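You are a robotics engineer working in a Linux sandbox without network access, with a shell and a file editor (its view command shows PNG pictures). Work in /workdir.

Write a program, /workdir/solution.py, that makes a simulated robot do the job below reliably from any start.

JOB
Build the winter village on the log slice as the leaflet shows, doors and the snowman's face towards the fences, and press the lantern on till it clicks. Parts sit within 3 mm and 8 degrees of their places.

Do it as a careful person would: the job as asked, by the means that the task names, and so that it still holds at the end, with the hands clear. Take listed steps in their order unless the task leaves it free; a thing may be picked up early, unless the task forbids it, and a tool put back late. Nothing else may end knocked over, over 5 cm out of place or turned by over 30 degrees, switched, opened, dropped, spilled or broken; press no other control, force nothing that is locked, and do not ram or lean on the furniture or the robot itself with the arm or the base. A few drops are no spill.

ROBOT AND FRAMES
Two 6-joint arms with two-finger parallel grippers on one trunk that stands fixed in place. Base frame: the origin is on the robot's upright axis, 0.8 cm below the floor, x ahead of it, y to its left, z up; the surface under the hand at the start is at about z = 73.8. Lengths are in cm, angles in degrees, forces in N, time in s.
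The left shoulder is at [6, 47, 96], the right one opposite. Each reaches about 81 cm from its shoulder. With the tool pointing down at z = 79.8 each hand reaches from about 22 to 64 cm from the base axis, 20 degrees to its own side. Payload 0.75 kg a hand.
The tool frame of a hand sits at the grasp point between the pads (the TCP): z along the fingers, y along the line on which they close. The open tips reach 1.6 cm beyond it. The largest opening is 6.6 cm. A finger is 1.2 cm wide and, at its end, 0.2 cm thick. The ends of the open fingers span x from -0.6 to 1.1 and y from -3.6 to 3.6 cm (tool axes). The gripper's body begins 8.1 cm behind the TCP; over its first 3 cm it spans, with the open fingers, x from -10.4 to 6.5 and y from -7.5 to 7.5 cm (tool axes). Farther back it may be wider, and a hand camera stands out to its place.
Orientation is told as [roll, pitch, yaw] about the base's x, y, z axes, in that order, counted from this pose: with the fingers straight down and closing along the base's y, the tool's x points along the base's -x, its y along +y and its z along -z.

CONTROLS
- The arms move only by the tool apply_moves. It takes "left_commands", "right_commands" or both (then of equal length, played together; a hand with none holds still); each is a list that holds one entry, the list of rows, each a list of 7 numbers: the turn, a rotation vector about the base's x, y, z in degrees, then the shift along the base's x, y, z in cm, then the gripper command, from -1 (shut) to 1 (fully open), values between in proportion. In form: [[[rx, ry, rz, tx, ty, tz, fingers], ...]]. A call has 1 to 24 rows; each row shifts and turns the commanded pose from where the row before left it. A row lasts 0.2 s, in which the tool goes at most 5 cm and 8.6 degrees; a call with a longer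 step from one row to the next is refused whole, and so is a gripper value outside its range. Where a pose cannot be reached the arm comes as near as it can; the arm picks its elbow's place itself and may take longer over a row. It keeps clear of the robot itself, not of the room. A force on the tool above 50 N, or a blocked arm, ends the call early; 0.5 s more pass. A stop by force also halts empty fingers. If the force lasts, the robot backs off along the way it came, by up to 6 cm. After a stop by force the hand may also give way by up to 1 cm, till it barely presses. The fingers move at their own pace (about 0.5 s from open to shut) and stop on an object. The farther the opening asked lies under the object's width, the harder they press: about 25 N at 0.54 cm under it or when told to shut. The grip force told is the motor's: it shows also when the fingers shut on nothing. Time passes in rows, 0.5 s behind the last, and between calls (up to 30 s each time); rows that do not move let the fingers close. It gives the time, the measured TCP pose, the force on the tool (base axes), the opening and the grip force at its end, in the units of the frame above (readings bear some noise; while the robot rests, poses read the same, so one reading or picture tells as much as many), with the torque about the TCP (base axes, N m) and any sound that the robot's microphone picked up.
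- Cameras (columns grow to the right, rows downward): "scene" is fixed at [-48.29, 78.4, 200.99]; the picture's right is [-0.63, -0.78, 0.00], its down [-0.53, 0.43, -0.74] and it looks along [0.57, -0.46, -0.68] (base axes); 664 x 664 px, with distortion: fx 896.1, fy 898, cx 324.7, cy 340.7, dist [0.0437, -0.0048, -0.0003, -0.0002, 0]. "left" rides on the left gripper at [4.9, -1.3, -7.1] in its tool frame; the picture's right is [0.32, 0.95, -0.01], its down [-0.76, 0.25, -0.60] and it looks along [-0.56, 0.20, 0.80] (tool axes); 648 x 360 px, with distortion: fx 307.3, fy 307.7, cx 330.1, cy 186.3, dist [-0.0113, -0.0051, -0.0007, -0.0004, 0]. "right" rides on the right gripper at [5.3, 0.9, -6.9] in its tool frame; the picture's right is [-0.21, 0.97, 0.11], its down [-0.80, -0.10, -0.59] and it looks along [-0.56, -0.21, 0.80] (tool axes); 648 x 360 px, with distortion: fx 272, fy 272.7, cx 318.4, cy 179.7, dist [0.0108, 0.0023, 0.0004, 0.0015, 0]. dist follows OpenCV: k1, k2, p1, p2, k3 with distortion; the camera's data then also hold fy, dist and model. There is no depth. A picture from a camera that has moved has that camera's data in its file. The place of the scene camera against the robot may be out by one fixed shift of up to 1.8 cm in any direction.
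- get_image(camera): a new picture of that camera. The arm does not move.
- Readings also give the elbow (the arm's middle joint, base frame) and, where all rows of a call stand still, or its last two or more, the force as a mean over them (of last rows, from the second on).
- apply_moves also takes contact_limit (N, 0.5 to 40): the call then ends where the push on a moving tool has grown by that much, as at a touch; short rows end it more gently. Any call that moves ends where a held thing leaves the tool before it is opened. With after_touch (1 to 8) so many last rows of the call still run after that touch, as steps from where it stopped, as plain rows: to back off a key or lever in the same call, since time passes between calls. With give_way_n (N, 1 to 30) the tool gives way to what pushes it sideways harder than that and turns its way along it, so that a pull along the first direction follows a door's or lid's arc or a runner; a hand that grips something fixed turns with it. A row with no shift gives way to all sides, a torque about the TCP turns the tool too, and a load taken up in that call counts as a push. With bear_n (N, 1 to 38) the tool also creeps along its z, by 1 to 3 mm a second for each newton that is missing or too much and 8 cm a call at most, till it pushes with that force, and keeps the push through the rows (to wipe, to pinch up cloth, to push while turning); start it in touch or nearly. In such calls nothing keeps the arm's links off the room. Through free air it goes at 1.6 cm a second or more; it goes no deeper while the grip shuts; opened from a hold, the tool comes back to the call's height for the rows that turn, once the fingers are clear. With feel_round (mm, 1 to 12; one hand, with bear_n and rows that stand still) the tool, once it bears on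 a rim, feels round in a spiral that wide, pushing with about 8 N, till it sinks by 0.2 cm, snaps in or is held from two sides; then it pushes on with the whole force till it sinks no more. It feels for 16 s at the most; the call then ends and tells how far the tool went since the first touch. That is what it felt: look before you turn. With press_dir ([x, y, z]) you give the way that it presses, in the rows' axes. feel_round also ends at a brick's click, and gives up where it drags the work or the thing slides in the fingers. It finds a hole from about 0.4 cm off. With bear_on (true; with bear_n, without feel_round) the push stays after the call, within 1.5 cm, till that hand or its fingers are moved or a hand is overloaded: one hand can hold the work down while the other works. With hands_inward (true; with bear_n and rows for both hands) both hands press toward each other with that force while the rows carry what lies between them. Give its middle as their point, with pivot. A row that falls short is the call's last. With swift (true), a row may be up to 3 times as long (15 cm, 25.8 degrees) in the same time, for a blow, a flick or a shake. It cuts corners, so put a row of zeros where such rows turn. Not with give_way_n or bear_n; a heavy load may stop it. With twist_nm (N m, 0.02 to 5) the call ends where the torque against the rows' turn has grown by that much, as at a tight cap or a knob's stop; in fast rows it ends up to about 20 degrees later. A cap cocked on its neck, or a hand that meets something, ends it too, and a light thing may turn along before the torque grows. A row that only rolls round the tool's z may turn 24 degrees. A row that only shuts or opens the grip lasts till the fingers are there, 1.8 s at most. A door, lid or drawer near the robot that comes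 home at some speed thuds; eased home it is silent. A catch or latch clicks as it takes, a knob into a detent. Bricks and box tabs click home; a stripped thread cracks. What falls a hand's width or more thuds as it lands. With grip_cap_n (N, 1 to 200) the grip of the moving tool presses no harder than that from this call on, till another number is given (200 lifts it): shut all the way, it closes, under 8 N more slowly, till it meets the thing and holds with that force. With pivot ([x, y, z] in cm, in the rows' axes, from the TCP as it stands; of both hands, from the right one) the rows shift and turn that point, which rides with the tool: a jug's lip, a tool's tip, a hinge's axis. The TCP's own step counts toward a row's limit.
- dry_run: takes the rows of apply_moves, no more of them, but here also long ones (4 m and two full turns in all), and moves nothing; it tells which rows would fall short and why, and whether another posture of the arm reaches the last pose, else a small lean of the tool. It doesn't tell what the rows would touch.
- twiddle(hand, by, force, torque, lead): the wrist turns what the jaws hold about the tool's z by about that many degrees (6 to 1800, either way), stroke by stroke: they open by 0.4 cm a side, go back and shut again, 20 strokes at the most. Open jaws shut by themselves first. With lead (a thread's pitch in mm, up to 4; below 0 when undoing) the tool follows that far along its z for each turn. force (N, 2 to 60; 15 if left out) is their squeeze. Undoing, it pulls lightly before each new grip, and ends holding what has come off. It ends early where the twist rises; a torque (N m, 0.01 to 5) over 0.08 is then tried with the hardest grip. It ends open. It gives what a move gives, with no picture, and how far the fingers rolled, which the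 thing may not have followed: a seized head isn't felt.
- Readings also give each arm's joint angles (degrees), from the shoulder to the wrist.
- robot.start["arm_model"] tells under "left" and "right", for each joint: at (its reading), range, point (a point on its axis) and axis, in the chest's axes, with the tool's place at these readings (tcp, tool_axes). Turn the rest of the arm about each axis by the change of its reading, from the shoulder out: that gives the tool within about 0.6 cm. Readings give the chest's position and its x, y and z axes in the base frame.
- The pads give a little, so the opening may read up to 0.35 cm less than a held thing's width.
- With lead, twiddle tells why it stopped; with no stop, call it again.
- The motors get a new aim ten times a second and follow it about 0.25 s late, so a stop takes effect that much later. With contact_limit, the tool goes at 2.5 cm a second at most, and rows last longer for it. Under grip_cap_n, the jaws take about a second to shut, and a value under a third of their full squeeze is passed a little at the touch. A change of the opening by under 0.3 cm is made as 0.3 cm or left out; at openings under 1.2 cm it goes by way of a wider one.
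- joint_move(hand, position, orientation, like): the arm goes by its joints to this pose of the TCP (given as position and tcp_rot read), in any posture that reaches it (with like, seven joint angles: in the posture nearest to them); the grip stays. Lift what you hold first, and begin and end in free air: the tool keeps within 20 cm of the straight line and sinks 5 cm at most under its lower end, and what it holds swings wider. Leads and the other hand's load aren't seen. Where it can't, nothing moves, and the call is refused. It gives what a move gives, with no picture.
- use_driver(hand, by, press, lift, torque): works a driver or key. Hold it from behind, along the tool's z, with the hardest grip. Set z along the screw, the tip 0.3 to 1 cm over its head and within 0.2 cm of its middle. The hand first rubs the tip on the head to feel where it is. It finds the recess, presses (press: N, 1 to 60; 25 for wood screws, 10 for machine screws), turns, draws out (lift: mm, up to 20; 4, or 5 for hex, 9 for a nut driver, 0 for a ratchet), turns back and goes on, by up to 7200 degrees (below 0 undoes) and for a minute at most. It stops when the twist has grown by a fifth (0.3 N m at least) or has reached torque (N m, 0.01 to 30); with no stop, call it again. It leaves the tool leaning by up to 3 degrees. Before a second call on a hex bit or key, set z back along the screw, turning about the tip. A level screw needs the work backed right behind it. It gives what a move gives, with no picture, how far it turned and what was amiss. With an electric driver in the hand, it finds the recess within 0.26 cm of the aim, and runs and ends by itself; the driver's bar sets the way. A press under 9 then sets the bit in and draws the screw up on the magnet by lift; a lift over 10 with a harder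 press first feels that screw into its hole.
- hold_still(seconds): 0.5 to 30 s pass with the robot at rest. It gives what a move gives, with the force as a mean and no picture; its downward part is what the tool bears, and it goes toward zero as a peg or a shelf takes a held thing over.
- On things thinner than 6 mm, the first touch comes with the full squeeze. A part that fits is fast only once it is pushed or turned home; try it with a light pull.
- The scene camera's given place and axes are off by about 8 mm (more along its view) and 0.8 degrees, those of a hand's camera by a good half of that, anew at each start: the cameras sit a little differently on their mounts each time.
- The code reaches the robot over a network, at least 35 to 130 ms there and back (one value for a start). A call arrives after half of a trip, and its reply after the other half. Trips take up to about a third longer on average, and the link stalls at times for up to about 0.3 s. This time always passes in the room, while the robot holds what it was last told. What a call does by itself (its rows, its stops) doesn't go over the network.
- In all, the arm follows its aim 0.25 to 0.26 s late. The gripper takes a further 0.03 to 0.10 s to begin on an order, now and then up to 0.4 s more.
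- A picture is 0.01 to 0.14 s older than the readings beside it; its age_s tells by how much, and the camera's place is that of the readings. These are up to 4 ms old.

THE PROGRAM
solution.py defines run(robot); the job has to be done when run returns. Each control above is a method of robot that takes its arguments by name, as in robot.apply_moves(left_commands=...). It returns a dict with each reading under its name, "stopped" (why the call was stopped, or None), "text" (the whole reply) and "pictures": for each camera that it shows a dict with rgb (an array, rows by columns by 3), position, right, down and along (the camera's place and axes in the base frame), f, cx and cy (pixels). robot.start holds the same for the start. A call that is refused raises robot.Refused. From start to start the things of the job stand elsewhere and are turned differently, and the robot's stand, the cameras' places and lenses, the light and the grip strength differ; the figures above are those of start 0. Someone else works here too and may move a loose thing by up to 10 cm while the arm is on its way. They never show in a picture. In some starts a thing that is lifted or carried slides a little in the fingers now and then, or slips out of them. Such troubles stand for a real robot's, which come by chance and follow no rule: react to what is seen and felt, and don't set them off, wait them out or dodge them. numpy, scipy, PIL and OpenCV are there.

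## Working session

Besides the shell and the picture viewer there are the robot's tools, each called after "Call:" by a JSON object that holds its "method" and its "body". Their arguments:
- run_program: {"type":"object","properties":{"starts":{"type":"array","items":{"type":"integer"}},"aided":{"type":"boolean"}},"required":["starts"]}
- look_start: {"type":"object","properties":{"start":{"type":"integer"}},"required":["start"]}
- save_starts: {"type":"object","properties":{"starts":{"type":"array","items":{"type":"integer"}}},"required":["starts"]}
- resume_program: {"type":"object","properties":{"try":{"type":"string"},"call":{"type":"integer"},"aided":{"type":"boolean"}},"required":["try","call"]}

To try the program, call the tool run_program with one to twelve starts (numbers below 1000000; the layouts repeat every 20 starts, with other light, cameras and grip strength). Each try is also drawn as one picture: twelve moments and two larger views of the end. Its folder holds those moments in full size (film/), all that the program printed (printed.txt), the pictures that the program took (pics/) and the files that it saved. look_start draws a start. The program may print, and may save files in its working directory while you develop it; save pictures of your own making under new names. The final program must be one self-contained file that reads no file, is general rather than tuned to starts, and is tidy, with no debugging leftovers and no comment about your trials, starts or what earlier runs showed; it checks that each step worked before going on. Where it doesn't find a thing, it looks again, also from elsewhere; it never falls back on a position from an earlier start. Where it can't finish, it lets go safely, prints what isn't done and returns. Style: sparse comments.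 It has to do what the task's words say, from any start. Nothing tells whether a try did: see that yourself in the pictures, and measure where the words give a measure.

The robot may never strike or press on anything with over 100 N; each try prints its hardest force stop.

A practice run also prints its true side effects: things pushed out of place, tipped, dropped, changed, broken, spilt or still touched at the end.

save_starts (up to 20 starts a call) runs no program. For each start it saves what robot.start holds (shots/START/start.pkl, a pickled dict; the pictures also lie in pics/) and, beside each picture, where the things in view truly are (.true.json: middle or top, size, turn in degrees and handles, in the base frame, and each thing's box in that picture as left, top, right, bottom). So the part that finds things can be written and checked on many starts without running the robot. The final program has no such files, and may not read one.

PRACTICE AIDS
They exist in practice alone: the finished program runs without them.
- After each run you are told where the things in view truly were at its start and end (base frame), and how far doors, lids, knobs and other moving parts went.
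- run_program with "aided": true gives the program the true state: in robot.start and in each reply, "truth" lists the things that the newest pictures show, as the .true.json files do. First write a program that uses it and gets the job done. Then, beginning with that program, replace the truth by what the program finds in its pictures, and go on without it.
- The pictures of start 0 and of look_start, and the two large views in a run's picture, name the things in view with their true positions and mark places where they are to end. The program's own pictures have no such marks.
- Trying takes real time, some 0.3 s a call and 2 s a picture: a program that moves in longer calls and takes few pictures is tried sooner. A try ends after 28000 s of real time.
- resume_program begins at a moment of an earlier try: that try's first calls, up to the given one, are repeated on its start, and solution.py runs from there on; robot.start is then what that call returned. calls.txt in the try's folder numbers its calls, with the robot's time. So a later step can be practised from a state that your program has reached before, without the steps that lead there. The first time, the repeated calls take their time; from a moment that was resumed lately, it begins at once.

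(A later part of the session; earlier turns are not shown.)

View /workdir/tmp/b.jpg

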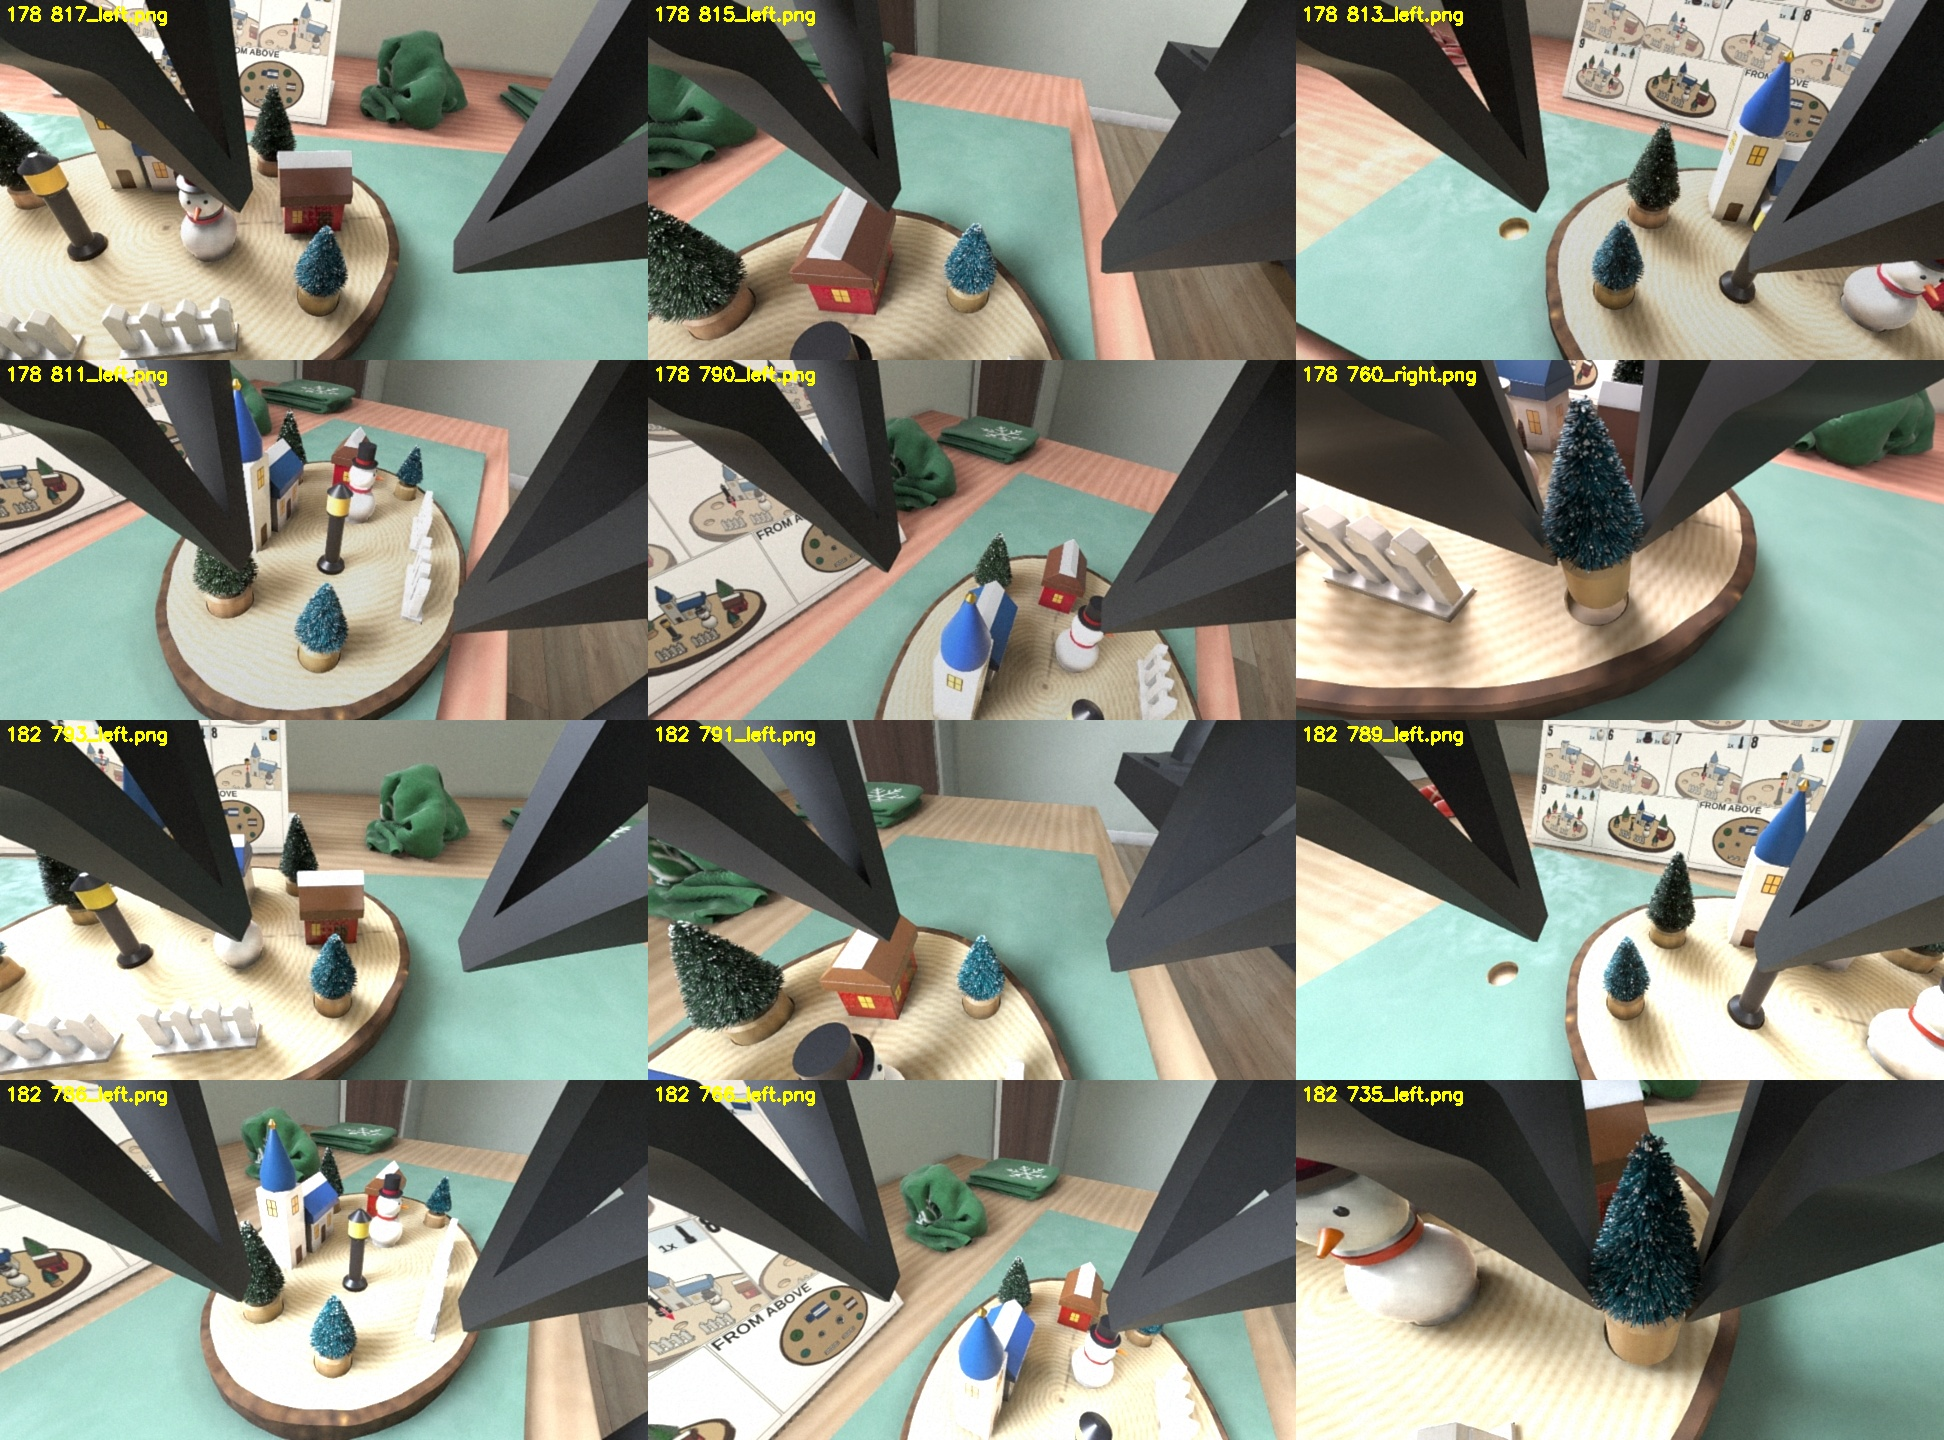

